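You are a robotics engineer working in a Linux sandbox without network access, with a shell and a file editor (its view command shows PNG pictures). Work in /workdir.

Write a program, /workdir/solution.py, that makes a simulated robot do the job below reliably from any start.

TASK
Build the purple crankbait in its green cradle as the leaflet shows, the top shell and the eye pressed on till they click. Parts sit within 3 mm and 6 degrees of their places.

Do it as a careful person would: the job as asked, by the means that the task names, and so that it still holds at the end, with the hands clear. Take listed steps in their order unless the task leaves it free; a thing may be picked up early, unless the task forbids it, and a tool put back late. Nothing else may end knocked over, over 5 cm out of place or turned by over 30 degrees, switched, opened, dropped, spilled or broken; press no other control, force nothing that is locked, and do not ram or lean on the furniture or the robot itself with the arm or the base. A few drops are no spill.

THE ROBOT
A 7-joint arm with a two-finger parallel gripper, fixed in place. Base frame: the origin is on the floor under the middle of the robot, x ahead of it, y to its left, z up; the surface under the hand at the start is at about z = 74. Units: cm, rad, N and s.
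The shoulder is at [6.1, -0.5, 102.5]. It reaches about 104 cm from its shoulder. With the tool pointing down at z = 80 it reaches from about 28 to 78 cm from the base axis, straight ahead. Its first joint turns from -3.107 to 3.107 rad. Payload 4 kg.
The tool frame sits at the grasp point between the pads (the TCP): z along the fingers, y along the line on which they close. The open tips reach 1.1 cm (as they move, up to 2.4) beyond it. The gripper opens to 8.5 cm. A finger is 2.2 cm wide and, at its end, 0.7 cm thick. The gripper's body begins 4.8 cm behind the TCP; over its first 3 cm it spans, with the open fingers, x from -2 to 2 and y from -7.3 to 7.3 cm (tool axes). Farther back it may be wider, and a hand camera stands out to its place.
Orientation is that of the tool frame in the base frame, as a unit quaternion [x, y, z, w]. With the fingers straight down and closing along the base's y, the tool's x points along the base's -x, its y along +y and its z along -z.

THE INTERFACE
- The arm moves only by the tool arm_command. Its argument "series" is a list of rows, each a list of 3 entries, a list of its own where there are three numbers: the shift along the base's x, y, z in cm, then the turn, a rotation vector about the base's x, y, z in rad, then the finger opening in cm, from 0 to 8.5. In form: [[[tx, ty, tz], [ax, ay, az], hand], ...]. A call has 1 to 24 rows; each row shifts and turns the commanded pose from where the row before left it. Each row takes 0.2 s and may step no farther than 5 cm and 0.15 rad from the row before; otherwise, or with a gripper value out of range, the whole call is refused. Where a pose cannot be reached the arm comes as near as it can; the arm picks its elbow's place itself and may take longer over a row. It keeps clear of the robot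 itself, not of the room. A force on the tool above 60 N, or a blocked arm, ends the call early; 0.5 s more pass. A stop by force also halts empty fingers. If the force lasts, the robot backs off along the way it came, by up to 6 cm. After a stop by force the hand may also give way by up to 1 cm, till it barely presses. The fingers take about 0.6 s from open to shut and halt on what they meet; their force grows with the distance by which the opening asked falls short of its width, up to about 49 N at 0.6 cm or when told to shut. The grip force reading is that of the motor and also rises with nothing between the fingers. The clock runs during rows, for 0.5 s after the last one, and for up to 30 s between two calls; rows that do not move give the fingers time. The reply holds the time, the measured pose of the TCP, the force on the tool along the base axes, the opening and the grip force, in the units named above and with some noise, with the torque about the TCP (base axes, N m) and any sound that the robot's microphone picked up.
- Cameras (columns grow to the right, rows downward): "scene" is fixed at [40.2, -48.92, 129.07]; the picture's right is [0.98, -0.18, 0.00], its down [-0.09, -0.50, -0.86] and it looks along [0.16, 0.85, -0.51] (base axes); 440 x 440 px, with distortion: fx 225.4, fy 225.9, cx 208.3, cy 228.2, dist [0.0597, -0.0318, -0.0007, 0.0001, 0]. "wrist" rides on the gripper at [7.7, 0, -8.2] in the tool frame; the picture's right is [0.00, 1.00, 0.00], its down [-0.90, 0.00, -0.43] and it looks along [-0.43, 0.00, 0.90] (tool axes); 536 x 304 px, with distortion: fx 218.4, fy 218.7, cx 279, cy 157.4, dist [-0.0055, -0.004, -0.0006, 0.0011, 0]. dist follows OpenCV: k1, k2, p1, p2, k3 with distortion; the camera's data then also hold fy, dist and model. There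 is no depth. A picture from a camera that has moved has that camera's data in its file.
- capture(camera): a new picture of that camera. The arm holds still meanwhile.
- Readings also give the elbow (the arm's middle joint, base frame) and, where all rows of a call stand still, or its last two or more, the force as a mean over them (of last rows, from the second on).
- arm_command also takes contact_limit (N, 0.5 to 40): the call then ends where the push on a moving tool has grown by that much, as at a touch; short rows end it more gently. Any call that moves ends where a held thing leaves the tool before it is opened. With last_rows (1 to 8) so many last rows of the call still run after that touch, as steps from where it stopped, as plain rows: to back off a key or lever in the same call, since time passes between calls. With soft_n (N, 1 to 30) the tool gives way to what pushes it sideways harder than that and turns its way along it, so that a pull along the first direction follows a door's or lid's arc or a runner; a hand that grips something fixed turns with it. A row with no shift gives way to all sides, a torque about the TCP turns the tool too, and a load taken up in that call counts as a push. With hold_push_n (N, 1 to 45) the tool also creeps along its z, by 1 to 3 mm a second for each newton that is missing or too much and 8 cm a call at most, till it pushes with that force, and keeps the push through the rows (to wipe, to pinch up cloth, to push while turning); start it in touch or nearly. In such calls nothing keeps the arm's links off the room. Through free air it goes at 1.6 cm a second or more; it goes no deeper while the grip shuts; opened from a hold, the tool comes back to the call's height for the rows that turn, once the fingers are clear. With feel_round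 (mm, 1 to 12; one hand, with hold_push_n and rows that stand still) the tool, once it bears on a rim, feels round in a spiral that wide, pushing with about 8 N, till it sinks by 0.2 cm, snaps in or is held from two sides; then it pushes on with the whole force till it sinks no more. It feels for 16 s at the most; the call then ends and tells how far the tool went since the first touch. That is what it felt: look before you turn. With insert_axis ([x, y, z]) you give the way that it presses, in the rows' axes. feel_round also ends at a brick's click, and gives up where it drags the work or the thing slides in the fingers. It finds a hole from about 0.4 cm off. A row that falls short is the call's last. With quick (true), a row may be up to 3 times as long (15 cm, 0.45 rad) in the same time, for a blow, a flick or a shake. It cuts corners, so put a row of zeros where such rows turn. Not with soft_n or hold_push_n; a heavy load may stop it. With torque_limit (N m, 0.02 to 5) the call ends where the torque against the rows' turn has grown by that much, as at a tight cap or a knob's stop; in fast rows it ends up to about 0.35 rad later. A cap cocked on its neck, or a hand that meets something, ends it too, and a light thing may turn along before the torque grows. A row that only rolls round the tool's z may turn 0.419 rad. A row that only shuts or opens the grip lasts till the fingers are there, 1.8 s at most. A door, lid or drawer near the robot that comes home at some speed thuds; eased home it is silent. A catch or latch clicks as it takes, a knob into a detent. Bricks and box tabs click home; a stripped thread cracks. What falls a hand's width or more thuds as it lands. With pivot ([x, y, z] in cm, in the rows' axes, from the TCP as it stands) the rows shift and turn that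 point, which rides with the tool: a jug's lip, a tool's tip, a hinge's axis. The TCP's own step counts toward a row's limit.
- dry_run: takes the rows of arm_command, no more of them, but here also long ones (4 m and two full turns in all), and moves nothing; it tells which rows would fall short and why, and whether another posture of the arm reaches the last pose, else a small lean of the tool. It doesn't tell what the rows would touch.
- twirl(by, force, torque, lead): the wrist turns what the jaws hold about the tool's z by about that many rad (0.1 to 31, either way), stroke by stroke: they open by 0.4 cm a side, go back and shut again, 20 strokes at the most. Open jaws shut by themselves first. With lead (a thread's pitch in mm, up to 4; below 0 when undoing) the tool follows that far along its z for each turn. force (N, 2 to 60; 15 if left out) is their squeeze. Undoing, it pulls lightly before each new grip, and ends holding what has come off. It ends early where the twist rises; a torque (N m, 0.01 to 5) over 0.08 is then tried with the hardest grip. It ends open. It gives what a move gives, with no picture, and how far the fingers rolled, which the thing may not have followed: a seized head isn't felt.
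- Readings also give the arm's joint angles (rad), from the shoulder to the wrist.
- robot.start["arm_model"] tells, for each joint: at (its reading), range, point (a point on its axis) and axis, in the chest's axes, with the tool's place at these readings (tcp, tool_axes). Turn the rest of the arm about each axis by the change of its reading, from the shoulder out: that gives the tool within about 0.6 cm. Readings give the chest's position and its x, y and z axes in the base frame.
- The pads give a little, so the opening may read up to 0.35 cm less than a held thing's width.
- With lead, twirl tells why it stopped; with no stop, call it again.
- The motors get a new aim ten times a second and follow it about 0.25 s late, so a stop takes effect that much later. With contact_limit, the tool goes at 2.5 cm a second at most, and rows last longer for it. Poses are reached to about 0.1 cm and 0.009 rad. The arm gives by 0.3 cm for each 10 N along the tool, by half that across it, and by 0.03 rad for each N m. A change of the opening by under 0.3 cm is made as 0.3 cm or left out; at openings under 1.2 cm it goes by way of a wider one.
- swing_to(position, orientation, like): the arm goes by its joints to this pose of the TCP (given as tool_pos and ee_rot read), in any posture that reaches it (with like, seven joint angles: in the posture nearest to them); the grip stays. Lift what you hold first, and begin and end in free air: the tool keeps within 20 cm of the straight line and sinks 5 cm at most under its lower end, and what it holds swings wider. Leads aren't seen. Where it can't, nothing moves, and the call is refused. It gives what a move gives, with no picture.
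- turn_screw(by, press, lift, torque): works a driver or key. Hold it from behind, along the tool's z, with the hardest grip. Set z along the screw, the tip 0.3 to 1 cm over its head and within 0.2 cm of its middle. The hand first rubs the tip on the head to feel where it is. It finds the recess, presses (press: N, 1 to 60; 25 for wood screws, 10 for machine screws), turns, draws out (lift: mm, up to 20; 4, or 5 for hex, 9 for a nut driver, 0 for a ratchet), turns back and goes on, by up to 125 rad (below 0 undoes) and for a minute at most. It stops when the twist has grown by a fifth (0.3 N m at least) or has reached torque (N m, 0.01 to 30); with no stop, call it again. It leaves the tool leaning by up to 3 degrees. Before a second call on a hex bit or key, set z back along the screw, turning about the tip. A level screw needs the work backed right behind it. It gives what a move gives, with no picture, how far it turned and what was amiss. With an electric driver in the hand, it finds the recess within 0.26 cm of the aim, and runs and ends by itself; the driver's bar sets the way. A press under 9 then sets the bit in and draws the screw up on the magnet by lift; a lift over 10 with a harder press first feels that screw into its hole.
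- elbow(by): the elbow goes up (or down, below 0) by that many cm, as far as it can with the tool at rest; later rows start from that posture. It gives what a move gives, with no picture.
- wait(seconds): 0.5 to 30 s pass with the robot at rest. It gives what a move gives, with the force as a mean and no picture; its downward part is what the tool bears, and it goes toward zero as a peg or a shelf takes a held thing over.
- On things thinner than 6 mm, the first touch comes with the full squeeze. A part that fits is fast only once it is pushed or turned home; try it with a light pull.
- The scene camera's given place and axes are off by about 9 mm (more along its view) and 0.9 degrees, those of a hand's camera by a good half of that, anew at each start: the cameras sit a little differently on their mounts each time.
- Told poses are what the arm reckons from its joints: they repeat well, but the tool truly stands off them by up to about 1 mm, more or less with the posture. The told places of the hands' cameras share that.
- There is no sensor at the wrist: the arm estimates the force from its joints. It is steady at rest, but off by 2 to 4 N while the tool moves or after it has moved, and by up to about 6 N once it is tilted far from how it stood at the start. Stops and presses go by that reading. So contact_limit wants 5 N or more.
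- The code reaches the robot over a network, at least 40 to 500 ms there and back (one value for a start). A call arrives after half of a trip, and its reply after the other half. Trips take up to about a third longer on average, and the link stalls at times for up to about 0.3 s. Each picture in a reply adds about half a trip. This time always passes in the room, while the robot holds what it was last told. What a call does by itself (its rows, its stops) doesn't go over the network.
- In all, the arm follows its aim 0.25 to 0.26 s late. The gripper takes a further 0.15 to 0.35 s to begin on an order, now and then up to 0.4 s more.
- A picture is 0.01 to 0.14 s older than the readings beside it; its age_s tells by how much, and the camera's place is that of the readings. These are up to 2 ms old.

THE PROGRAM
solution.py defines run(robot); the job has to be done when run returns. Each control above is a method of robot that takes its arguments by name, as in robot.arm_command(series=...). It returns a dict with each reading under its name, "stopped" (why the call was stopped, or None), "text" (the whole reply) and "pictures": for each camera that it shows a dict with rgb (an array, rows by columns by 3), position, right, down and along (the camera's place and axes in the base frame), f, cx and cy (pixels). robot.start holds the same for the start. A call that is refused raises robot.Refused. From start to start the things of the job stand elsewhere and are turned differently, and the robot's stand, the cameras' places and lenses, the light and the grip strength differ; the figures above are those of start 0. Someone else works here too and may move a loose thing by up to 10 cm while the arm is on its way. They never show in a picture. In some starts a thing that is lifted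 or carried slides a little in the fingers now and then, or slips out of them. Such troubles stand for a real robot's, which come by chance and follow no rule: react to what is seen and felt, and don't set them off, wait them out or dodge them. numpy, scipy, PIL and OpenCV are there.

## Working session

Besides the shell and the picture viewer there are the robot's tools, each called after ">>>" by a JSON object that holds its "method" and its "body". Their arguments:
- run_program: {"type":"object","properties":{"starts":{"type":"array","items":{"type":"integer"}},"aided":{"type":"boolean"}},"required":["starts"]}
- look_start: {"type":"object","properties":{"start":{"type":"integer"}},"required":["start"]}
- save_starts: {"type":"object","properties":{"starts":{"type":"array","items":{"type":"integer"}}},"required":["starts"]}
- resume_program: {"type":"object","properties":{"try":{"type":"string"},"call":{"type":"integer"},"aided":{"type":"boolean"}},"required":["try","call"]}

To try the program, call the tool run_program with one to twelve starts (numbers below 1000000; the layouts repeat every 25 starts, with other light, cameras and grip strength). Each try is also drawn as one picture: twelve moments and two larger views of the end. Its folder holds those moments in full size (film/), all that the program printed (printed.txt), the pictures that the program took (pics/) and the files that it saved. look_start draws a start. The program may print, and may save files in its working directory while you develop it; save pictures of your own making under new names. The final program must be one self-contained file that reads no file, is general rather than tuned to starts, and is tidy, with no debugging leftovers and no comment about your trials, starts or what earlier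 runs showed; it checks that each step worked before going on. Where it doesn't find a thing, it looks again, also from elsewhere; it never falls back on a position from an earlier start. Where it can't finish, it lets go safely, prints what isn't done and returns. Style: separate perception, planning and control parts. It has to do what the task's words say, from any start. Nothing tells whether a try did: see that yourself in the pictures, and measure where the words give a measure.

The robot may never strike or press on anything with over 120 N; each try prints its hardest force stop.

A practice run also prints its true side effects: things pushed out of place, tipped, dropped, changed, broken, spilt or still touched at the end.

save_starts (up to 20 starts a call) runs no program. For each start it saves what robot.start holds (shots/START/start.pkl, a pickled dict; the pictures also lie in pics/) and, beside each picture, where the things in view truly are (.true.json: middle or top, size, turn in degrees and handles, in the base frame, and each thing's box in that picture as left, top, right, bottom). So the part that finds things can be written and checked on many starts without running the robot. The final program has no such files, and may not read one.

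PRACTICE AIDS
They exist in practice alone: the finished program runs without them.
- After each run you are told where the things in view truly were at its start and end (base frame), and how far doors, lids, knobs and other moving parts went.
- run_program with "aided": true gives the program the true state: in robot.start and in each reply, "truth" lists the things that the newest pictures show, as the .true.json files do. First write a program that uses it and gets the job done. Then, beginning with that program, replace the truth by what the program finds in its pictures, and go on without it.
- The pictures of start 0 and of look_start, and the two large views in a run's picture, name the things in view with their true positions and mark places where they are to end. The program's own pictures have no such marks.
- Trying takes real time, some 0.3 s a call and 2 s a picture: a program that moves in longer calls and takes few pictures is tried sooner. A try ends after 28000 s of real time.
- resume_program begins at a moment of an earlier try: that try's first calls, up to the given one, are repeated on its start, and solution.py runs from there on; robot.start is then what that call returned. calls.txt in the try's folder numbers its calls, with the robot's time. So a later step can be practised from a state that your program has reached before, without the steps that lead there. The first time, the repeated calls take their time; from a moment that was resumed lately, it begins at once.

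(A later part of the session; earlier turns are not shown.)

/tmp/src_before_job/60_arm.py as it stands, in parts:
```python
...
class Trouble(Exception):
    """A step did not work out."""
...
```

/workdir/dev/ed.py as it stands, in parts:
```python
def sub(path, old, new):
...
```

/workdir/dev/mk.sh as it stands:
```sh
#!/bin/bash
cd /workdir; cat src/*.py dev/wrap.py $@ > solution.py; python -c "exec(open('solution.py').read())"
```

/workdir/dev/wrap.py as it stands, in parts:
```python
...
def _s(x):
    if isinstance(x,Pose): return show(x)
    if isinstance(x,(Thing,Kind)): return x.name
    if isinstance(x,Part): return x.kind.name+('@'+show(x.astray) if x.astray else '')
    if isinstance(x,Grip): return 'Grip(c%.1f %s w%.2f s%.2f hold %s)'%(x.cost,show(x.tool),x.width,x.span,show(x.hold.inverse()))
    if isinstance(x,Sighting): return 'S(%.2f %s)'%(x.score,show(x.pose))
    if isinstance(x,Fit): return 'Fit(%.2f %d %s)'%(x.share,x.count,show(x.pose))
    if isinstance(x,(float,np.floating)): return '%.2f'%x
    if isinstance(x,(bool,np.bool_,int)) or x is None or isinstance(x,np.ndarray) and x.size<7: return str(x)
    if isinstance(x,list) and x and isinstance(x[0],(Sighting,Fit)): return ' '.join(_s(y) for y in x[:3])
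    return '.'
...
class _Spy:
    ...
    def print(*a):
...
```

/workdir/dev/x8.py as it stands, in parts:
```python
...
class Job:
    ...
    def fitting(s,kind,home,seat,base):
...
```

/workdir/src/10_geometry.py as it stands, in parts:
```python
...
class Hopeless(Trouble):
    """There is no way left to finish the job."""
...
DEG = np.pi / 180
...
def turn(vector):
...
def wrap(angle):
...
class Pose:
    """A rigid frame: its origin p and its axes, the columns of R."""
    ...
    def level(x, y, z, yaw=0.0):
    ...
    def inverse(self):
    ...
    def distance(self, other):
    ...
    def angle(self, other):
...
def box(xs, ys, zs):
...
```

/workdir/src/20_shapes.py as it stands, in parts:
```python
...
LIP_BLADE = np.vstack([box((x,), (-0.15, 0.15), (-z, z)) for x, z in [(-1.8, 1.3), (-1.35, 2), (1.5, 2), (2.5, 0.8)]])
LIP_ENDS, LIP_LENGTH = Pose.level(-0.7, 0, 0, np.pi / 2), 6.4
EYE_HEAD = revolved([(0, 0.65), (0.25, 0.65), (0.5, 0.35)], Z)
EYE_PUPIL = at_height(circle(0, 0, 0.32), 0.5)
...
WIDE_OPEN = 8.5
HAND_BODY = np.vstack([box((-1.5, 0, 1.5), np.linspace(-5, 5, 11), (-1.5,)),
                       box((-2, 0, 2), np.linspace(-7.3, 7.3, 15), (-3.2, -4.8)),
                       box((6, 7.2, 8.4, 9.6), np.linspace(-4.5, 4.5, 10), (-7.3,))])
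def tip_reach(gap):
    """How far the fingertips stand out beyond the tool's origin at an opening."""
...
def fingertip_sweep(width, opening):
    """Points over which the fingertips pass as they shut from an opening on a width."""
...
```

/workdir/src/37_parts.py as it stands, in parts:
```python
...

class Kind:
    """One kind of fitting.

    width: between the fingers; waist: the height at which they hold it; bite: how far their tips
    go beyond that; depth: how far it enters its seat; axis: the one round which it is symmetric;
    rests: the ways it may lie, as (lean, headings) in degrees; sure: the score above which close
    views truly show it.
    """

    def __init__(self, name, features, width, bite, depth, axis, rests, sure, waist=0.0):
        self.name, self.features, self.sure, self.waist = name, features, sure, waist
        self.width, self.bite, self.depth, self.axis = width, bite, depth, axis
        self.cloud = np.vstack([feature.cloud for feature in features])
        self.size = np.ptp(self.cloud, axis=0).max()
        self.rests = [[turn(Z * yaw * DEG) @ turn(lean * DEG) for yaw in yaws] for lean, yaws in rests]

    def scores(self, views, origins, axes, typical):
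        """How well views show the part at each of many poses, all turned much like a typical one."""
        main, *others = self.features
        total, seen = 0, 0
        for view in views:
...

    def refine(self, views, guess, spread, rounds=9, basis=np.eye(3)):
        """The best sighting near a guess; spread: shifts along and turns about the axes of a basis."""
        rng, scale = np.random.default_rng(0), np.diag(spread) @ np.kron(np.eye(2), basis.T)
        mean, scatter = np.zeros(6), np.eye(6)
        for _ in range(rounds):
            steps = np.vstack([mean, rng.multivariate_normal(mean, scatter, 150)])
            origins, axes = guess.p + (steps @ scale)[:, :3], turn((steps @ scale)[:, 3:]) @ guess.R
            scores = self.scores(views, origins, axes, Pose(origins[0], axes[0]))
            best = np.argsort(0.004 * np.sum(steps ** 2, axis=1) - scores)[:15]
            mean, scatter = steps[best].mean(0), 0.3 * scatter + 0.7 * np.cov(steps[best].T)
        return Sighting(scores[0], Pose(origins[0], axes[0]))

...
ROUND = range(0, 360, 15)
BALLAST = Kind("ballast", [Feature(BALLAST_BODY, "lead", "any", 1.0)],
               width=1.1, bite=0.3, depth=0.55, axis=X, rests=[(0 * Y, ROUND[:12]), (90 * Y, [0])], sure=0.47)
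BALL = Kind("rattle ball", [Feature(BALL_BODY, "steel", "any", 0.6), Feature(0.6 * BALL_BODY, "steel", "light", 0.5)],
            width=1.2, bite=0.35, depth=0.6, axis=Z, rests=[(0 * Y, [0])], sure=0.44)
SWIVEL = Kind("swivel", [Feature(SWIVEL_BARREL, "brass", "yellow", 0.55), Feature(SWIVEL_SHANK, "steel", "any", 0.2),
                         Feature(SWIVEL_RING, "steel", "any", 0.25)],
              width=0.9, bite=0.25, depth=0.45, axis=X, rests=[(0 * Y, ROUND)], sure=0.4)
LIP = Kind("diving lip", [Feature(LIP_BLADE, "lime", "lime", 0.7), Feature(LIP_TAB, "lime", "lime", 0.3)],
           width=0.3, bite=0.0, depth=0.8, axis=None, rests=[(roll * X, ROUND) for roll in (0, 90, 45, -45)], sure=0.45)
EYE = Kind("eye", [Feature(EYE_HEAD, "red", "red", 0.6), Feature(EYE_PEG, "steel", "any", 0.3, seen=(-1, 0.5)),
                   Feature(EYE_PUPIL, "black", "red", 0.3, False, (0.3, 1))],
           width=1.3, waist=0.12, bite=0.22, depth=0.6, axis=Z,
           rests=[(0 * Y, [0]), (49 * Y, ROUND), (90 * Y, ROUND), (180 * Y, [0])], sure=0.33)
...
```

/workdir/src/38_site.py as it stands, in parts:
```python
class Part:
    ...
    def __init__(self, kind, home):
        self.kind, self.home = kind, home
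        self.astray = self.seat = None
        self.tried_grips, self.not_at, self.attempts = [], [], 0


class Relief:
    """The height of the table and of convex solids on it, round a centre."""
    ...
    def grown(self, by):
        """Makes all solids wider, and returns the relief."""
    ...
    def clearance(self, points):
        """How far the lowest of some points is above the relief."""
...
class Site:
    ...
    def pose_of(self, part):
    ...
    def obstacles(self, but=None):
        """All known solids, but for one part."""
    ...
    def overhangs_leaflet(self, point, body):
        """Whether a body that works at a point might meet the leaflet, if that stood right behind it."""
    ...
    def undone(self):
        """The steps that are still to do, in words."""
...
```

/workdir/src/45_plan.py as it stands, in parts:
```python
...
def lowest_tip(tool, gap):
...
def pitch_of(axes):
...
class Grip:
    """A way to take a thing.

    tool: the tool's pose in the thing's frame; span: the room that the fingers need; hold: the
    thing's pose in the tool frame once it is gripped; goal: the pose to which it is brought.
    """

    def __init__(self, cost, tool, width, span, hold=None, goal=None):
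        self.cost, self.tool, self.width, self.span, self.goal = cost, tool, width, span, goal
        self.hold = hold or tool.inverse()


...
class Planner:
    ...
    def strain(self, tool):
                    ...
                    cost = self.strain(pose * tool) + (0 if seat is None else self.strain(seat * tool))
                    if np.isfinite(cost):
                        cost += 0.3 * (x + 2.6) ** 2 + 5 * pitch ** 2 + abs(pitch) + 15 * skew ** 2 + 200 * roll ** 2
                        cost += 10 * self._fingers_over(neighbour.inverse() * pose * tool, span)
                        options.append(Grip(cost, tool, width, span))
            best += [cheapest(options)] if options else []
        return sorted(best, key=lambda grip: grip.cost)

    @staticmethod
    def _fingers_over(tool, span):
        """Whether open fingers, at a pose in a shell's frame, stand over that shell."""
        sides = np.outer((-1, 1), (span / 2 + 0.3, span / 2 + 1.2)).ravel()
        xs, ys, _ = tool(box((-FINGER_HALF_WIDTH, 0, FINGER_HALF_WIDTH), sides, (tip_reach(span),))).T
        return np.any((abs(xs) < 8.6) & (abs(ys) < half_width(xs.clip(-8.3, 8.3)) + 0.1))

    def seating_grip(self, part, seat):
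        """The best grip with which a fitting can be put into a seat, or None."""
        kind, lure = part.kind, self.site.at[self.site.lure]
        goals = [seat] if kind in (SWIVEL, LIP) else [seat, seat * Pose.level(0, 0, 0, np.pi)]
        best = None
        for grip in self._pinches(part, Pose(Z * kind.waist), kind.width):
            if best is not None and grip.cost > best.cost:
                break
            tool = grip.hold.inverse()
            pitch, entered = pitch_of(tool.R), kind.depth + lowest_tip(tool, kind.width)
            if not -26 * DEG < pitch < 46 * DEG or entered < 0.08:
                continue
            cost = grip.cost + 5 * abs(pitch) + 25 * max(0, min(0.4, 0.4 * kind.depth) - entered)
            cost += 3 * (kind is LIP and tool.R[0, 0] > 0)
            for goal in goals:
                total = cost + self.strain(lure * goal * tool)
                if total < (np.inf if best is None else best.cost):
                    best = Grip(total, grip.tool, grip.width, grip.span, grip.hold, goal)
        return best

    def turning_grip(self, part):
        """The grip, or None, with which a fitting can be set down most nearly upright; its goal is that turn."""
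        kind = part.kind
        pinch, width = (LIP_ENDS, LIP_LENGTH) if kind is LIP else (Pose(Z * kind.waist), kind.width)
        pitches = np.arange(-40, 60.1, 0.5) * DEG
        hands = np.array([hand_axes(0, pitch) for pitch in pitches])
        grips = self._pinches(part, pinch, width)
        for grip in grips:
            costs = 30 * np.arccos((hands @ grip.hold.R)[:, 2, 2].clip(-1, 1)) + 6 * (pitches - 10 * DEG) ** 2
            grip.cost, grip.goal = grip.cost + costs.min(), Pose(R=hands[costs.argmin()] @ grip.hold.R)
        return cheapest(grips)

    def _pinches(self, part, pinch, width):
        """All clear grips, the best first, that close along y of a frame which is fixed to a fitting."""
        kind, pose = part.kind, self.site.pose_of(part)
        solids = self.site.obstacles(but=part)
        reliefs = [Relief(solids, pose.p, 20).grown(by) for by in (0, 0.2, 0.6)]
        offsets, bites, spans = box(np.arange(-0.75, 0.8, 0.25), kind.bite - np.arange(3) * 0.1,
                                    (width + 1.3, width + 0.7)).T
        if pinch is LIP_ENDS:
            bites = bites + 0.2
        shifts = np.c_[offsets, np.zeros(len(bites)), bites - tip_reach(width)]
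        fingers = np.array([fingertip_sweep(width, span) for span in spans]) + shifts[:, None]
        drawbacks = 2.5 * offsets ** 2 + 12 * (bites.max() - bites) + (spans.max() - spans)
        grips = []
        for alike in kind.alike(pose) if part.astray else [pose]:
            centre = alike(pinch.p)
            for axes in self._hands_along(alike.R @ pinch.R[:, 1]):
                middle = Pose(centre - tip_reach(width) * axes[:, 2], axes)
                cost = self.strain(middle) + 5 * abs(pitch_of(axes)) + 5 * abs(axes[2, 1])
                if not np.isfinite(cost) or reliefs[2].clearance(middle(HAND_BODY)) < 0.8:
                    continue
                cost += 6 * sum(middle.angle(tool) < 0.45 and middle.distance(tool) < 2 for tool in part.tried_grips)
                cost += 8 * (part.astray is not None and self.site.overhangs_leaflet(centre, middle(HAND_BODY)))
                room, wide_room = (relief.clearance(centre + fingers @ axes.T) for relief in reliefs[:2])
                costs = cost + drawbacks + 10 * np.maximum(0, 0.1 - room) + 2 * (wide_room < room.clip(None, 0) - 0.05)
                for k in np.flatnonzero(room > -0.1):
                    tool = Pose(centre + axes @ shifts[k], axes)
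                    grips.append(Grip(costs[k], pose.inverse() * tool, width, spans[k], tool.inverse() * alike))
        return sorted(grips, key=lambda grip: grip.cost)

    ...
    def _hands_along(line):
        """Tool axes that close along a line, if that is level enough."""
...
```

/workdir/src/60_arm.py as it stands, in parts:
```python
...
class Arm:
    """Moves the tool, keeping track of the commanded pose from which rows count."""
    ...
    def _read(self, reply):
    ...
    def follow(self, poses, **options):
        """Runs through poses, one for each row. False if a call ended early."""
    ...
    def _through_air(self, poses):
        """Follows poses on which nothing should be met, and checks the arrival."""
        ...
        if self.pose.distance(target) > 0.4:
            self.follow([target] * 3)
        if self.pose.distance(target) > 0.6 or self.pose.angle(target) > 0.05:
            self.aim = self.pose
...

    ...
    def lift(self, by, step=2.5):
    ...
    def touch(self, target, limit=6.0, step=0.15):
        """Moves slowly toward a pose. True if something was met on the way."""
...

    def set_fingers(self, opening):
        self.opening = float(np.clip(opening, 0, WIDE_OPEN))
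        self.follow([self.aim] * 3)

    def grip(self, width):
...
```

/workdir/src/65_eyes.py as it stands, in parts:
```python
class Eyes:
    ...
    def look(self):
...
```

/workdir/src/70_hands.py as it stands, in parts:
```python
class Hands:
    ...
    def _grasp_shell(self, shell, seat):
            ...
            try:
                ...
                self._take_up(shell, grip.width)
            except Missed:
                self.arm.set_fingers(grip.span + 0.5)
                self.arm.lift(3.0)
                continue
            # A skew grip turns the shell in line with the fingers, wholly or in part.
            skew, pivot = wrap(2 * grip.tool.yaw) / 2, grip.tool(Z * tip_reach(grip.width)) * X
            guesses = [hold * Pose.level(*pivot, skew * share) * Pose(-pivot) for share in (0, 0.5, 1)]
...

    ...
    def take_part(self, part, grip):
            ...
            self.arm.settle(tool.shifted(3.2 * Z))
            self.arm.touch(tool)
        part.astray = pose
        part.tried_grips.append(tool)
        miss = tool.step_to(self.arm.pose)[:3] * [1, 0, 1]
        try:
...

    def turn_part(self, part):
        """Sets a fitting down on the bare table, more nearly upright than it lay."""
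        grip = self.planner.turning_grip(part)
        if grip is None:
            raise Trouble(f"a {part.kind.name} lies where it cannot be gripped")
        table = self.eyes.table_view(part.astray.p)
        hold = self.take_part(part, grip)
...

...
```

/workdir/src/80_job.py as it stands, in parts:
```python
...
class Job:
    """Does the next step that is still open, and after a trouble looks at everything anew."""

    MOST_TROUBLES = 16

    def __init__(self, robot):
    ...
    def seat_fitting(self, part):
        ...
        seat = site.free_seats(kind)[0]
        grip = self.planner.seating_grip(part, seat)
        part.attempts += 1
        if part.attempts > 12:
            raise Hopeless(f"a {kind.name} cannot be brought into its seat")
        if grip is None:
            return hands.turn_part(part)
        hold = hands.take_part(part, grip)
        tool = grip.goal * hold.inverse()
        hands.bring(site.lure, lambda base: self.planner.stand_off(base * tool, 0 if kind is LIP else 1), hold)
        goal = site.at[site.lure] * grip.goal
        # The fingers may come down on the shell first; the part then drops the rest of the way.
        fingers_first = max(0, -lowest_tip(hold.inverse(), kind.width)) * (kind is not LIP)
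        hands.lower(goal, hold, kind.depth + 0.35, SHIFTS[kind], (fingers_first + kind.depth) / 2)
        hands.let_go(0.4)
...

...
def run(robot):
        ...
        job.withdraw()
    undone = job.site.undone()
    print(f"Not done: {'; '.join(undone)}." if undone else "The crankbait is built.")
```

```bash
cd /workdir && python - <<'E'
import sys; sys.path.insert(0,'dev')
from ed import sub
sub('src/20_shapes.py','''LIP_ENDS, LIP_LENGTH = Pose.level(-0.7, 0, 0, np.pi / 2), 6.4
''','')
sub('src/37_parts.py','''    def refine(self, views, guess, spread, rounds=9, basis=np.eye(3)):
        """The best sighting near a guess; spread: shifts along and turns about the axes of a basis."""
        rng, scale = np.random.default_rng(0), np.diag(spread) @ np.kron(np.eye(2), basis.T)
        mean, scatter = np.zeros(6), np.eye(6)
        for _ in range(rounds):
            steps = np.vstack([mean, rng.multivariate_normal(mean, scatter, 150)])
            origins, axes = guess.p + (steps @ scale)[:, :3], turn((steps @ scale)[:, 3:]) @ guess.R
''','''    def refine(self, views, guess, spread, rounds=9):
        """The best sighting near a guess; spread: shifts along and turns about the base's axes."""
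        rng, mean, scatter = np.random.default_rng(0), np.zeros(6), np.eye(6)
        for _ in range(rounds):
            steps = np.vstack([mean, rng.multivariate_normal(mean, scatter, 150)])
            origins, axes = guess.p + (steps * spread)[:, :3], turn((steps * spread)[:, 3:]) @ guess.R
''')
sub('src/37_parts.py','''class Kind:
    """One kind of fitting.

    width: between the fingers; waist: the height at which they hold it; bite: how far their tips
    go beyond that; depth: how far it enters its seat; axis: the one round which it is symmetric;
    rests: the ways it may lie, as (lean, headings) in degrees; sure: the score above which close
    views truly show it.
    """

    def __init__(self, name, features, width, bite, depth, axis, rests, sure, waist=0.0):
        self.name, self.features, self.sure, self.waist = name, features, sure, waist
        self.width, self.bite, self.depth, self.axis = width, bite, depth, axis
''','''class Pinch:
    """Where fingers can hold a fitting: they shut along a line through a centre, their tips a bite beyond it."""

    def __init__(self, line, width, bite, centre=(0, 0, 0)):
        self.line, self.width, self.bite, self.centre = line, width, bite, centre


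class Kind:
    """One kind of fitting.

    pinches: the first is the one with which it is seated; depth: how far it enters its seat;
    axis: the one round which it is symmetric; rests: the ways it may lie, as (lean, headings)
    in degrees; sure: the score above which close views truly show it.
    """

    def __init__(self, name, features, pinches, depth, axis, rests, sure):
        self.name, self.features, self.pinches = name, features, pinches
        self.depth, self.axis, self.sure = depth, axis, sure
''')
sub('src/37_parts.py','''               width=1.1, bite=0.3, depth=0.55, axis=X, rests=[(0 * Y, ROUND[:12]), (90 * Y, [0])], sure=0.47)''',
'''               [Pinch(Y, 1.1, 0.3), Pinch(X, 2.0, 0.35)],
               depth=0.55, axis=X, rests=[(0 * Y, ROUND[:12]), (90 * Y, [0])], sure=0.47)''')
sub('src/37_parts.py','''            width=1.2, bite=0.35, depth=0.6,''','''            [Pinch(Y, 1.2, 0.35)], depth=0.6,''')
sub('src/37_parts.py','''              width=0.9, bite=0.25, depth=0.45,''','''              [Pinch(Y, 0.9, 0.25), Pinch(X, 3.1, 0.3, (0.93, 0, 0))],
              depth=0.45,''')
sub('src/37_parts.py','''           width=0.3, bite=0.0, depth=0.8,''','''           [Pinch(Y, 0.3, 0.0), Pinch(X, 6.4, 0.2, (-0.7, 0, 0))],
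           depth=0.8,''')
sub('src/37_parts.py','''           width=1.3, waist=0.12, bite=0.22, depth=0.6,''','''           [Pinch(Y, 1.3, 0.22, (0, 0, 0.12))], depth=0.6,''')

sub('src/45_plan.py','''    thing's pose in the tool frame once it is gripped; goal: the pose to which it is brought.
    """

    def __init__(self, cost, tool, width, span, hold=None, goal=None):
        self.cost, self.tool, self.width, self.span, self.goal = cost, tool, width, span, goal
        self.hold = hold or tool.inverse()
''','''    thing's pose in the tool frame once it is gripped; doubts: how many reasons there are why it
    may fail; goal: the pose to which the thing is brought.
    """

    def __init__(self, cost, tool, width, span, hold=None, doubts=0):
        self.cost, self.tool, self.width, self.span, self.doubts = cost + 25 * doubts, tool, width, span, doubts
        self.hold, self.goal = hold or tool.inverse(), None
''')
sub('src/45_plan.py','''        for grip in self._pinches(part, Pose(Z * kind.waist), kind.width):
            if best is not None and grip.cost > best.cost:
                break
            tool = grip.hold.inverse()
            pitch, entered = pitch_of(tool.R), kind.depth + lowest_tip(tool, kind.width)
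            if not -26 * DEG < pitch < 46 * DEG or entered < 0.08:
                continue
            cost = grip.cost + 5 * abs(pitch) + 25 * max(0, min(0.4, 0.4 * kind.depth) - entered)
            cost += 3 * (kind is LIP and tool.R[0, 0] > 0)
            for goal in goals:
                total = cost + self.strain(lure * goal * tool)
                if total < (np.inf if best is None else best.cost):
                    best = Grip(total, grip.tool, grip.width, grip.span, grip.hold, goal)
        return best
''','''        for grip in self._clear_grips(part, kind.pinches[0]):
            if best is not None and grip.cost > best.cost:
                break
            tool = grip.hold.inverse()
            pitch, entered = pitch_of(tool.R), kind.depth + lowest_tip(tool, grip.width)
            if not -26 * DEG < pitch < 46 * DEG or entered < 0.08:
                continue
            grip.goal = min(goals, key=lambda goal: self.strain(lure * goal * tool))
            grip.cost += self.strain(lure * grip.goal * tool) + 3 * (kind is LIP and tool.R[0, 0] > 0)
            grip.cost += 5 * abs(pitch) + 25 * max(0, min(0.4, 0.4 * kind.depth) - entered)
            if grip.cost < (np.inf if best is None else best.cost):
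                best = grip
        return best
''')
sub('src/45_plan.py','''        kind = part.kind
        pinch, width = (LIP_ENDS, LIP_LENGTH) if kind is LIP else (Pose(Z * kind.waist), kind.width)
        pitches''','''        pitches''')
sub('src/45_plan.py','''        grips = self._pinches(part, pinch, width)
''','''        grips = [grip for pinch in part.kind.pinches for grip in self._clear_grips(part, pinch)]
''')
s=open('src/45_plan.py').read()
a=s.index('    def _pinches('); b=s.index('    @staticmethod\n    def _hands_along')
s=s[:a]+'''    def _clear_grips(self, part, pinch):
        """All grips, the best first, that make a pinch on a fitting and for which the hand has room."""
        pose, width, solids = self.site.pose_of(part), pinch.width, self.site.obstacles(but=part)
        reliefs = [Relief(solids, pose.p, 20).grown(by) for by in (0, 0.25, 0.6)]
        offsets, bites, spans = box(np.arange(-0.9, 0.91, 0.225), pinch.bite - np.arange(3) * 0.1,
                                    (width + 1.3, width + 0.7)).T
        shifts = np.c_[offsets, np.zeros(len(bites)), bites - tip_reach(width)]
        fingers = np.array([fingertip_sweep(width, span) for span in spans]) + shifts[:, None]
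        drawbacks = 2.5 * offsets ** 2 + 12 * (bites.max() - bites) + (spans.max() - spans)
        grips = []
        for alike in part.kind.alike(pose) if part.astray else [pose]:
            centre = alike(pinch.centre)
            for axes in self._hands_along(alike.R @ pinch.line):
                middle = Pose(centre - tip_reach(width) * axes[:, 2], axes)
                cost = self.strain(middle) + 5 * abs(pitch_of(axes)) + 5 * abs(axes[2, 1])
                if not np.isfinite(cost) or reliefs[2].clearance(middle(HAND_BODY)) < 0.8:
                    continue
                cost += 8 * (part.astray is not None and self.site.overhangs_leaflet(centre, middle(HAND_BODY)))
                failures = sum(middle.angle(tool) < 0.45 and middle.distance(tool) < 2 for tool in part.tried_grips)
                room, wide_room = (relief.clearance(centre + fingers @ axes.T) for relief in reliefs[:2])
                costs, tight = cost + drawbacks + 10 * np.maximum(0, 0.1 - room), wide_room < room.clip(None, 0) - 0.05
                for k in np.flatnonzero(room > -0.1):
                    tool = Pose(centre + axes @ shifts[k], axes)
                    grips.append(Grip(costs[k], pose.inverse() * tool, width, spans[k], tool.inverse() * alike,
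                                      failures + tight[k]))
        return sorted(grips, key=lambda grip: grip.cost)

'''+s[b:]
open('src/45_plan.py','w').write(s)

sub('src/70_hands.py','''            self.arm.touch(tool)
        part.astray = pose''','''            if self.arm.touch(tool):
                self.arm.rest()
        part.astray = pose''')
sub('src/60_arm.py','''    def set_fingers(self, opening):
        self.opening = float(np.clip(opening, 0, WIDE_OPEN))
        self.follow([self.aim] * 3)
''','''    def rest(self):
        self.follow([self.aim] * 3)

    def set_fingers(self, opening):
        self.opening = float(np.clip(opening, 0, WIDE_OPEN))
        self.rest()
''')
sub('src/60_arm.py','''            self.follow([target] * 3)
''','''            self.rest()
''')
sub('src/70_hands.py','''    def turn_part(self, part):
        """Sets a fitting down on the bare table, more nearly upright than it lay."""
        grip = self.planner.turning_grip(part)
        if grip is None:
            raise Trouble(f"a {part.kind.name} lies where it cannot be gripped")
''','''    def turn_part(self, part, grip):
        """Sets a fitting down on the bare table, as nearly upright as its grip allows."""
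''')
sub('src/80_job.py','''        grip = self.planner.seating_grip(part, seat)
        part.attempts += 1
        if part.attempts > 12:
            raise Hopeless(f"a {kind.name} cannot be brought into its seat")
        if grip is None:
            return hands.turn_part(part)
''','''        part.attempts += 1
        if part.attempts > self.MOST_ATTEMPTS:
            raise Hopeless(f"a {kind.name} cannot be brought into its seat")
        grip = self.planner.seating_grip(part, seat)
        if part.astray is not None and (grip is None or grip.doubts):
            other = self.planner.turning_grip(part)
            if other is not None and (grip is None or other.doubts < grip.doubts):
                return hands.turn_part(part, other)
        if grip is None:
            part.astray = site.pose_of(part)
            raise Trouble(f"a {kind.name} lies where it cannot be gripped")
''')
sub('src/80_job.py','''    MOST_TROUBLES = 16
''','''    MOST_TROUBLES = 24
    MOST_ATTEMPTS = 14
''')
sub('src/80_job.py','lowest_tip(hold.inverse(), kind.width))','lowest_tip(hold.inverse(), grip.width))')
sub('dev/wrap.py',"'Grip(c%.1f %s w%.2f s%.2f hold %s)'%(x.cost,","'Grip(c%.1f d%d %s w%.2f s%.2f hold %s)'%(x.cost,x.doubts,")
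E
grep -n "kind.width\|\.bite\|waist" src/*.py; cat dev/o1.py dev/o2.py dev/o_end.py; sed -n 1,40p dev/x11.py
```

```text
src/37_parts.py:65:        self.line, self.width, self.bite, self.centre = line, width, bite, centre
src/45_plan.py:136:        offsets, bites, spans = box(np.arange(-0.9, 0.91, 0.225), pinch.bite - np.arange(3) * 0.1,
import sys; sys.path.insert(0,'dev')
from off import *
caps=pickle.load(open('runs/004_start21/caps.pkl','rb'))
C=np.array([-0.3349, -0.2182, -0.256, -0.0004, 0.0011, -0.0006])
vs=[V(c['pictures']['wrist'],C) for c in caps]
def fr(yaw): a=np.radians(yaw); return np.array([np.cos(a),np.sin(a),0]),np.array([-np.sin(a),np.cos(a),0])
def avg(ids,o,yaw,xr,yr,res):
    ex,ey=fr(yaw); A=0;W=0
    for i in ids:
        im,m=vs[i].ortho(o,ex,ey,xr,yr,res); A=A+im*m[...,None].astype(float); W=W+m[...,None]
    return A/np.maximum(W,1)
def sweep(ids,o,yaw,xr,yr,zs):
    ex,ey=fr(yaw); out=[]
    for z in zs:
        L=[]
        for i in ids:
            im,m=vs[i].ortho([o[0],o[1],z],ex,ey,xr,yr,0.04)
            if m.all():
                g=im.astype(np.float32).mean(2); g=g-cv2.GaussianBlur(g,(0,0),5); L.append((g/np.linalg.norm(g)).ravel())
        L=np.array(L); n=len(L); out.append(((L@L.T).sum()-n)/max(n*n-n,1))
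    return round(zs[int(np.argmax(out))],2),round(max(out),2),n
if __name__=='__main__':
    zs=np.arange(74,78,0.02); c=(55.7,-4.8)
    print('label',sweep(range(12),c,-116,(-4,4),(-5.8,-4.6),zs))
    print('plate corner',sweep(range(12),c,-116,(-13,-11),(4,7),zs))
    print('block top',sweep(range(12),c,-116,(5,10),(2.5,4),zs))
    print('floor',sweep(range(12),c,-116,(-6.5,-5),(-2,-1),zs))
    print('shell',sweep(range(12,24),(58.2,24.1),-93,(-4,3),(-2,2),zs))
    print('shell label',sweep(range(12,24),(62.7,23.9),-93,(-3,3),(-10.8,-9),zs))
    print('fit label',sweep(range(36,48),(55.7,-33.5),-82,(-3,3),(-10.8,-9),zs))
    for x in (-6.2,-4.6,-2.6,-0.8,1,2.6,4.4): print('top',x,sweep(range(12,36),(67.7,23.6),-93,(x-.7,x+.7),(-1,1.3),zs))
    xr,yr,res=(-13.5,13.5),(-7.5,7.5),1/60
    a=grid(np.clip(avg([1,2,7,0],[55.7,-4.8,76.4],-116,xr,yr,res)*1.4,0,255),xr,yr,res)
    xr,yr,res=(-9,9),(-3,3),1/90
    b=grid(avg(range(13,22),[58.2,24.1,77.2],-93,xr,yr,res),xr,yr,res)
    c=grid(avg([24,25,26],[67.7,23.6,77.15],-93,xr,yr,res),xr,yr,res)
    cv2.imwrite('/tmp/a.png',np.vstack([a,b,c])[...,::-1])
import sys; sys.path.insert(0,'dev')
from o1 import *
import json
ex,ey=fr(8.3); ez=np.array([0,0,1.])
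rows=[]
def best(o,n):
    sc=[]
    for i,v in enumerate(vs):
        uv=v.proj(np.array(o)); d=v.p-o
        if (np.array(o)-v.p)@v.R[:,2]>0 and 20<uv[0]<516 and 20<uv[1]<195: sc.append((abs(d@n)/(d@d),i))
    return [i for _,i in sorted(sc)[::-1]]
o=np.array([62.6,-38,77.2]); xr,yr,res=(-4,4),(-3,3),1/60
rows.append(np.hstack([grid(vs[i].ortho(o+ey*0.15*np.sign((vs[i].p-o)@ey),ex,ez,xr,yr,res)[0],xr,yr,res) for i in best(o,ey)[:3]]))
r=[]
for o,n in [([53.2,-27.8,76.5],ey),([53.9,-32.7,76.5],ez),([59.8,-26.8,76.7],ey),([47.7,-28.6,76.5],ey),([51.9,-42.1,76.5],ey),([51.9,-42.1,76.5],ex),([51.9,-42.1,76.5],ez),([53.9,-32.7,76.5],ex)]:
    o=np.array(o); v=vs[best(o,n)[0]]; d=o-v.p; d/=np.linalg.norm(d); e1=np.cross(d,ez); e1/=np.linalg.norm(e1); e2=np.cross(e1,d)
    if n is ez: e1,e2=ex,ey
    print(np.degrees(np.arcsin(d[2])))
    r.append(grid(v.ortho(o,e1,e2,(-2,2),(-2,2),1/90)[0],(-2,2),(-2,2),1/90))
rows+= [np.hstack(r[:4]),np.hstack(r[4:])]
cv2.imwrite('/tmp/a.png',np.vstack(rows)[...,::-1])
# layout of fittings in board frame
import glob
A=[]
for s in range(25):
    T={}
    for c in ('scene','wrist'):
        for t in json.load(open(f'shots/{s}/pics/000_{c}.true.json'))['things']: T[(t['name'],tuple(t['centre']))]=t
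    T=list(T.values()); b=[t for t in T if t['name']=='fittings board']
    P=[t for t in T if t['name'] in ('rattle ball','lead ballast','brass swivel','diving lip','crankbait eye')]
    if b and len(P)==10:
        e1,e2=fr(b[0]['yaw']); L=sorted([(t['name'],(np.array(t['centre'])-b[0]['centre'])@e1,(np.array(t['centre'])-b[0]['centre'])@e2) for t in P]); A.append([l[1:] for l in L])
A=np.array(A); print(len(A))
for l,m,s in zip(L,A.mean(0),A.std(0)): print(l[0],m.round(2),s.round(2))

_withdraw=Job.withdraw
def _w(self):
    _withdraw(self); STACK.append('end')
    for k in range(3): self.eyes.look(); SPY.wait(seconds=3)
Job.withdraw=_w

def run(robot):
    arm=Arm(robot)
    def watch(tag,n):
        out=[]
        for k in range(n):
            t0=robot.wait(seconds=0.5)['time_s']; out.append([t['tilt'] for t in robot.capture(camera='wrist')['truth'] if 'lead' in t['name']])
        print(tag,t0,np.array(out).T.tolist())
    watch('before',3)
    t=Pose.level(53.85,-4.9,78.52,-73*DEG); t=min((t*grip_pose(np.zeros(3),0,a) for a in (0,np.pi)),key=arm.pose.angle)
    arm.opening=0; arm.move(t.shifted(Z*2)); watch('over',3); arm.touch(t.shifted(-Z*.7)); watch('touch',4)
    arm.follow([arm.aim.shifted(-.4*Z)]); print(arm.force); watch('pressed',6)
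    arm.follow(arm.line(arm.aim.shifted(Z*1.2),.1)); watch('lifted',8)
```

```bash
cd /workdir && python - <<'E'
import sys; sys.path.insert(0,'dev')
from ed import sub
sub('src/45_plan.py','''            centre = alike(pinch.centre)
            for axes in self._hands_along(alike.R @ pinch.line):
''','''            centre, line = alike(pinch.centre), alike.R @ pinch.line
            failures = sum(pose.distance(tried) < 0.6 and abs(line @ tried.R[:, 1]) > 0.9 for tried in part.failed_grips)
            for axes in self._hands_along(line):
''')
sub('src/45_plan.py','''                failures = sum(middle.angle(tool) < 0.45 and middle.distance(tool) < 2 for tool in part.tried_grips)
''','')
sub('src/38_site.py','self.tried_grips,','self.failed_grips,')
sub('src/70_hands.py','''        part.tried_grips.append(tool)
''','')
sub('src/70_hands.py','''        except Missed:
            self.arm.set_fingers(grip.span)
            self.arm.lift(3.0, 1.0)
            raise
        part.tried_grips.clear()
''','''        except Missed:
            part.failed_grips.append(Pose(pose.p, tool.R))
            self.arm.set_fingers(grip.span)
            self.arm.lift(3.0, 1.0)
            raise
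''')
sub('src/60_arm.py','''    def set_fingers(self, opening):''','''    def wait(self, seconds):
        for _ in range(round(seconds / 30)):
            self._read(self.robot.wait(seconds=30))

    def set_fingers(self, opening):''')
sub('src/80_job.py','''    MOST_ATTEMPTS = 14
''','''    MOST_ATTEMPTS = 14
    RATTLE_TIME = 300  # for which the loose weights may go on rocking in the closed lure
''')
sub('src/80_job.py','''    undone = job.site.undone()
    print(f"Not done: {'; '.join(undone)}." if undone else "The crankbait is built.")
''','''    undone = job.site.undone()
    if not undone:
        job.arm.wait(job.RATTLE_TIME)
    print(f"Not done: {'; '.join(undone)}." if undone else "The crankbait is built.")
''')
E
cat > dev/o_end.py <<'E'

def _wait(self,seconds):
    STACK.append('end'); out=[]
    for k in range(int(seconds/15)+1):
        if k: SPY.wait(seconds=15)
        self.eyes.look(); out.append([t['tilt'] for t in SPY.truth or [] if 'lead' in t['name']])
    try:
        for row in np.array(out).T:
            if np.ptp(row)>1: print('rock',row.tolist())
    except Exception as e: print(out)
    print('nball',len(out[-1]))
Arm.wait=_wait
E
cat dev/t9.py; python dev/t9.py 2>&1 | cut -c1-300 | head -30
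```

```text
exec(open('/workdir/dev/dv.py').read())
for d in sorted(glob.glob('/workdir/runs/'+sys.argv[1]),key=lambda d:int(d.split('start')[-1])):
    caps=load(d.split('/')[-1]); L=caps[-1]['open shell']; seq={}
    for c in caps:
        stage='E' if 'end' in c['tag'] else 'P' if 'eye' in c['tag'] else 'T' if 'lay_top' in c['tag'] else 'o'
        for t in c['truth'] or []:
            for name,pk in (('lead ballast',BALLAST_POCKETS),('rattle ball',BALL_POCKETS)):
                if t['name']!=name: continue
                q=L.inverse()(t['centre'])
                for k,p in enumerate(pk):
                    if np.linalg.norm(q-[*p,0])<.45:
                        s=seq.setdefault(name[:4]+str(k),[]); v=f"{stage}{t['tilt']}"
                        if not s or s[-1]!=v: s.append(v)
    print(d.split('start')[-1],' | '.join(k+' '+' '.join(v[-9:]) for k,v in seq.items()))
Traceback (most recent call last):
  File "/workdir/dev/t9.py", line 2, in <module>
    for d in sorted(glob.glob('/workdir/runs/'+sys.argv[1]),key=lambda d:int(d.split('start')[-1])):
                                               ~~~~~~~~^^^
IndexError: list index out of range
```

```bash
cd /workdir && python dev/t9.py '022_*' 2>&1 | cut -c1-260 | head -30; grep -n "PRINT" -B1 runs/022_start6/log.txt | head -3 | cut -c1-200; dev/mk.sh dev/o_end.py
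```

```text
0 lead0 T16 o16 T16 o16 T16 T15 P15 P14 E14 | lead1 T12 o12 T12 o12 T12 T8 P10 P11 E11 | ratt0 o2 o3 T3 o3 T3 o3 T3 | ratt1 o2 o3 T3 o3 T3 o3 T3 | ratt2 o1 o0 T0 o0 T0 o0 T0
2 lead0 o16 o15 o17 o15 o16 o15 T15 P15 E15 | lead1 o2 o15 o13 o15 o14 o15 T15 P14 E14 | ratt0 o1 o2 o10 o11 T11 | ratt1 o3 o4 o10 T10 P10 P7 E7 | ratt2 o5 o4 o16 o7 o8 T8 P8 P5 E5
4 lead0 o15 o16 o17 o15 T15 | lead1 o15 o16 o10 o15 T15 | ratt0 o3 o2 o3 o2 T2 | ratt1 o7 o6 o5 T5 | ratt2 o7 o6 T6
5 lead0 o4 o7 o15 o14 T14 P14 E14 | lead1 o15 T15 P15 E15 | ratt0 o2 o5 o4 T4 | ratt1 o1 o2 T2 | ratt2 o2 o1 T1 P1 E1
6 lead0 o15 o6 E6 | ratt0 o5 E5 | lead1 o11 E11 | ratt1 o9 E9 | ratt2 o5 E5
7 lead0 o15 T15 | lead1 o3 o6 o10 o13 o11 T11 | ratt0 o1 o2 T2 | ratt1 o2 T2 | ratt2 o1 o2 T2
8 lead0 o9 o15 o10 o8 o7 o6 o15 o16 T16 | ratt0 o2 o10 T10 | lead1 o134 o132 o135 T135 | ratt1 o4 o5 T5 | ratt2 o5 T5
9 lead0 o12 o15 o14 o15 o14 T14 | lead1 o15 o14 o15 o14 T14 | ratt0 o1 o3 o4 T4 | ratt1 o2 o3 o4 T4 | ratt2 o6 o7 o8 o9 T9
10 lead0 o8 o11 o14 E14 | lead1 o15 o11 o15 | ratt0 o1 o2 o3 E3 | ratt1 o7 o8 o6 | ratt2 o0 o1
11 lead0 o15 o13 o11 o12 o13 T13 T15 P15 E15 | lead1 o15 o17 o16 o17 o14 T14 T19 P15 E15 | ratt0 o20 o19 T19 | ratt1 o3 o4 o1 T1 | ratt2 o6 o5 T5
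12 lead0 o15 T15 o15 T15 | lead1 o15 T15 o15 T15 | ratt0 o1 T1 o1 T1 | ratt1 o0 o1 o2 T2 o2 T2 | ratt2 o2 o3 T3 o3 T3
13 lead0 o15 o2 o12 o15 o14 T14 | lead1 o15 o11 o15 T15 | ratt0 o2 o1 o5 o3 o2 T2 | ratt1 o2 o5 o4 T4 | ratt2 o21 o22 o21 o20 T20
373-241 arm_c t364.0 {'d': [-0.0, -0.0, 3.36], 'g': 0.52} p[55.32, 36.97, 83.47] F[0.6, -0.8, 3.0] gap 0.42/0.1 q3 0.014 q7 -0.066 stopped in row 2: the held thing left the tool; the commanded pose is
374:>> PRINT Trouble: the part slipped out of the fingers
--
```

>>> {"method": "run_program", "body": {"starts": [6,10], "aided": true}}

```text
start 6: the program ran to its end; ended at 722 s after 469 calls; force stops 0; side effects: none; picture: runs/025_start6/film.png
truly, at the start (base frame, cm): lure cradle middle [35.8, 58.8, 75.2], turned -122.0 degrees; open lure shell middle [6.9, 75.6, 76.2], turned -52.0 degrees; rattle ball middle [48.8, 38.8, 76.5], turned 32.0 degrees; rattle ball middle [51.5, 34.5, 76.5], turned 32.0 degrees; rattle ball middle [54.2, 30.3, 76.5], turned 32.0 degrees; lead ballast middle [59.1, 45.3, 76.7], turned 32.0 degrees; lead ballast middle [61.8, 41.1, 76.7], turned 32.0 degrees; brass swivel middle [53.5, 41.7, 76.5], turned 32.0 degrees; brass swivel middle [56.1, 37.5, 76.5], turned 32.0 degrees; brass swivel middle [58.8, 33.3, 76.5], turned 32.0 degrees; diving lip middle [66.3, 36.2, 77.2], turned 32.0 degrees; top lure shell middle [20.9, 78.4, 76.5], turned -34.0 degrees; crankbait eye middle [58.2, 28.1, 76.3], turned -58.0 degrees; fittings board middle [58.1, 37.5, 75.2], turned -58.0 degrees
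truly, at the end (base frame, cm): lure cradle middle [35.8, 58.8, 75.2], turned -122.0 degrees; open lure shell middle [35.8, 58.9, 76.7], turned -122.0 degrees; brass swivel middle [40.4, 65.8, 77.2], turned 58.0 degrees; brass swivel middle [34.5, 61.1, 77.2], turned 148.0 degrees; brass swivel middle [31.5, 52.0, 77.2], turned -121.0 degrees; diving lip middle [37.5, 67.2, 77.2], turned 104.0 degrees; top lure shell middle [35.8, 58.9, 77.9], turned -122.0 degrees; crankbait eye middle [39.2, 64.1, 78.6], turned -31.0 degrees; crankbait leaflet middle [48.3, 84.3, 87.3], turned -45.0 degrees; shell board middle [18.1, 74.3, 75.3], turned -34.0 degrees; fittings board middle [58.1, 37.5, 75.2], turned -58.0 degrees
[91] Trouble: the part slipped out of the fingers
Traceback (most recent call last):
  File "solution.py", line 2074, in run
    try: _run(spy)
         ~~~~^^^^^
  File "solution.py", line 1994, in run
    job.arm.wait(job.RATTLE_TIME)
    ~~~~~~~~~~~~^^^^^^^^^^^^^^^^^
  File "solution.py", line 2083, in _wait
    self.eyes.look(); out.append([t['tilt'] for t in SPY.truth or [] if 'lead' in t['name']])
    ^^^^^^^^^
AttributeError: 'Arm' object has no attribute 'eyes'

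start 10: the program ran to its end; ended at 700 s after 410 calls; force stops 0; side effects: none; picture: runs/025_start10/film.png
truly, at the start (base frame, cm): lure cradle middle [58.7, 9.2, 75.2], turned 28.0 degrees; open lure shell middle [51.6, 44.7, 76.4], turned -25.0 degrees; rattle ball middle [54.0, -10.6, 76.5], turned -4.0 degrees; rattle ball middle [53.7, -15.6, 76.5], turned -4.0 degrees; rattle ball middle [53.3, -20.6, 76.5], turned -4.0 degrees; lead ballast middle [66.2, -11.5, 76.7], turned -4.0 degrees; lead ballast middle [65.8, -16.5, 76.7], turned -4.0 degrees; brass swivel middle [59.2, -16.0, 76.5], turned -4.0 degrees; brass swivel middle [58.8, -21.0, 76.5], turned -4.0 degrees; diving lip middle [66.6, -23.0, 77.2], turned -4.0 degrees; top lure shell middle [62.0, 31.5, 76.3], turned -155.0 degrees; crankbait eye middle [55.2, -24.7, 76.3], turned -94.0 degrees; fittings board middle [60.8, -17.1, 75.2], turned -94.0 degrees
truly, at the end (base frame, cm): lure cradle middle [58.7, 9.2, 75.2], turned 28.0 degrees; open lure shell middle [58.9, 9.2, 76.7], turned 28.0 degrees; brass swivel middle [51.5, 5.6, 77.2], turned -153.0 degrees; brass swivel middle [59.0, 6.7, 77.2], turned -62.0 degrees; brass swivel middle [66.1, 13.0, 77.2], turned 29.0 degrees; diving lip middle [53.3, 3.0, 77.2], turned -108.0 degrees; top lure shell middle [58.9, 9.2, 77.9], turned 28.0 degrees; crankbait eye middle [53.3, 6.5, 78.6], turned -62.0 degrees; fittings board middle [60.8, -17.1, 75.2], turned -94.0 degrees; crankbait leaflet middle [85.2, 5.9, 87.3], turned -91.0 degrees; shell board middle [60.9, 37.2, 75.3], turned -89.0 degrees
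[102] Trouble: the part slipped out of the fingers
Traceback (most recent call last):
  File "solution.py", line 2074, in run
    try: _run(spy)
         ~~~~^^^^^
  File "solution.py", line 1994, in run
    job.arm.wait(job.RATTLE_TIME)
    ~~~~~~~~~~~~^^^^^^^^^^^^^^^^^
  File "solution.py", line 2083, in _wait
    self.eyes.look(); out.append([t['tilt'] for t in SPY.truth or [] if 'lead' in t['name']])
    ^^^^^^^^^
AttributeError: 'Arm' object has no attribute 'eyes'
```

```bash
cd /workdir && sed -i 's/self.eyes.look()/JOB.eyes.look()/' dev/o_end.py && cat > dev/o_drop.py <<'E'

_follow=Arm.follow; _due={}; _rng=[]
DROP=globals().get('DROP',{'open shell':.5,'top shell':1,'ballast':.5,'rattle ball':.35,'swivel':.5,'diving lip':1,'eye':1})
def _f(self,poses,**options):
    load=JOB.hands.load
    if not _rng: _rng.append(np.random.default_rng(int(abs(np.asarray(SPY.start['pictures']['scene']['rgb']).sum()))))
    if self.held_width is not None and not options and load is not None:
        name=load.kind.name if isinstance(load,Part) else load.name
        if id(load) not in _due: _due[id(load)]=_rng[0].integers(3,22) if _rng[0].random()<DROP.get(name,0) else 10**9
        k=_due[id(load)]; _due[id(load)]-=len(poses)
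        if k<len(poses):
            _due[id(load)]=10**9
            if k: _follow(self,poses[:k])
            saved,w=self.opening,self.held_width; self.held_width=None; self.opening=min(8.5,self.gap+1.0)
            _follow(self,(poses[k:]+poses[-1:])[:2]); print('DROP',name,np.round(self.pose.p,1))
            _follow(self,[self.aim]*2); self.opening,self.held_width=saved,w
            _follow(self,[self.aim]*3)
            poses=poses[k+2:] or poses[-1:]
    return _follow(self,poses,**options)
Arm.follow=_f
Arm.wait=lambda self,s: None
Job.MOST_TROUBLES=30
E
dev/mk.sh dev/o_drop.py
```

```text
(no output)
```

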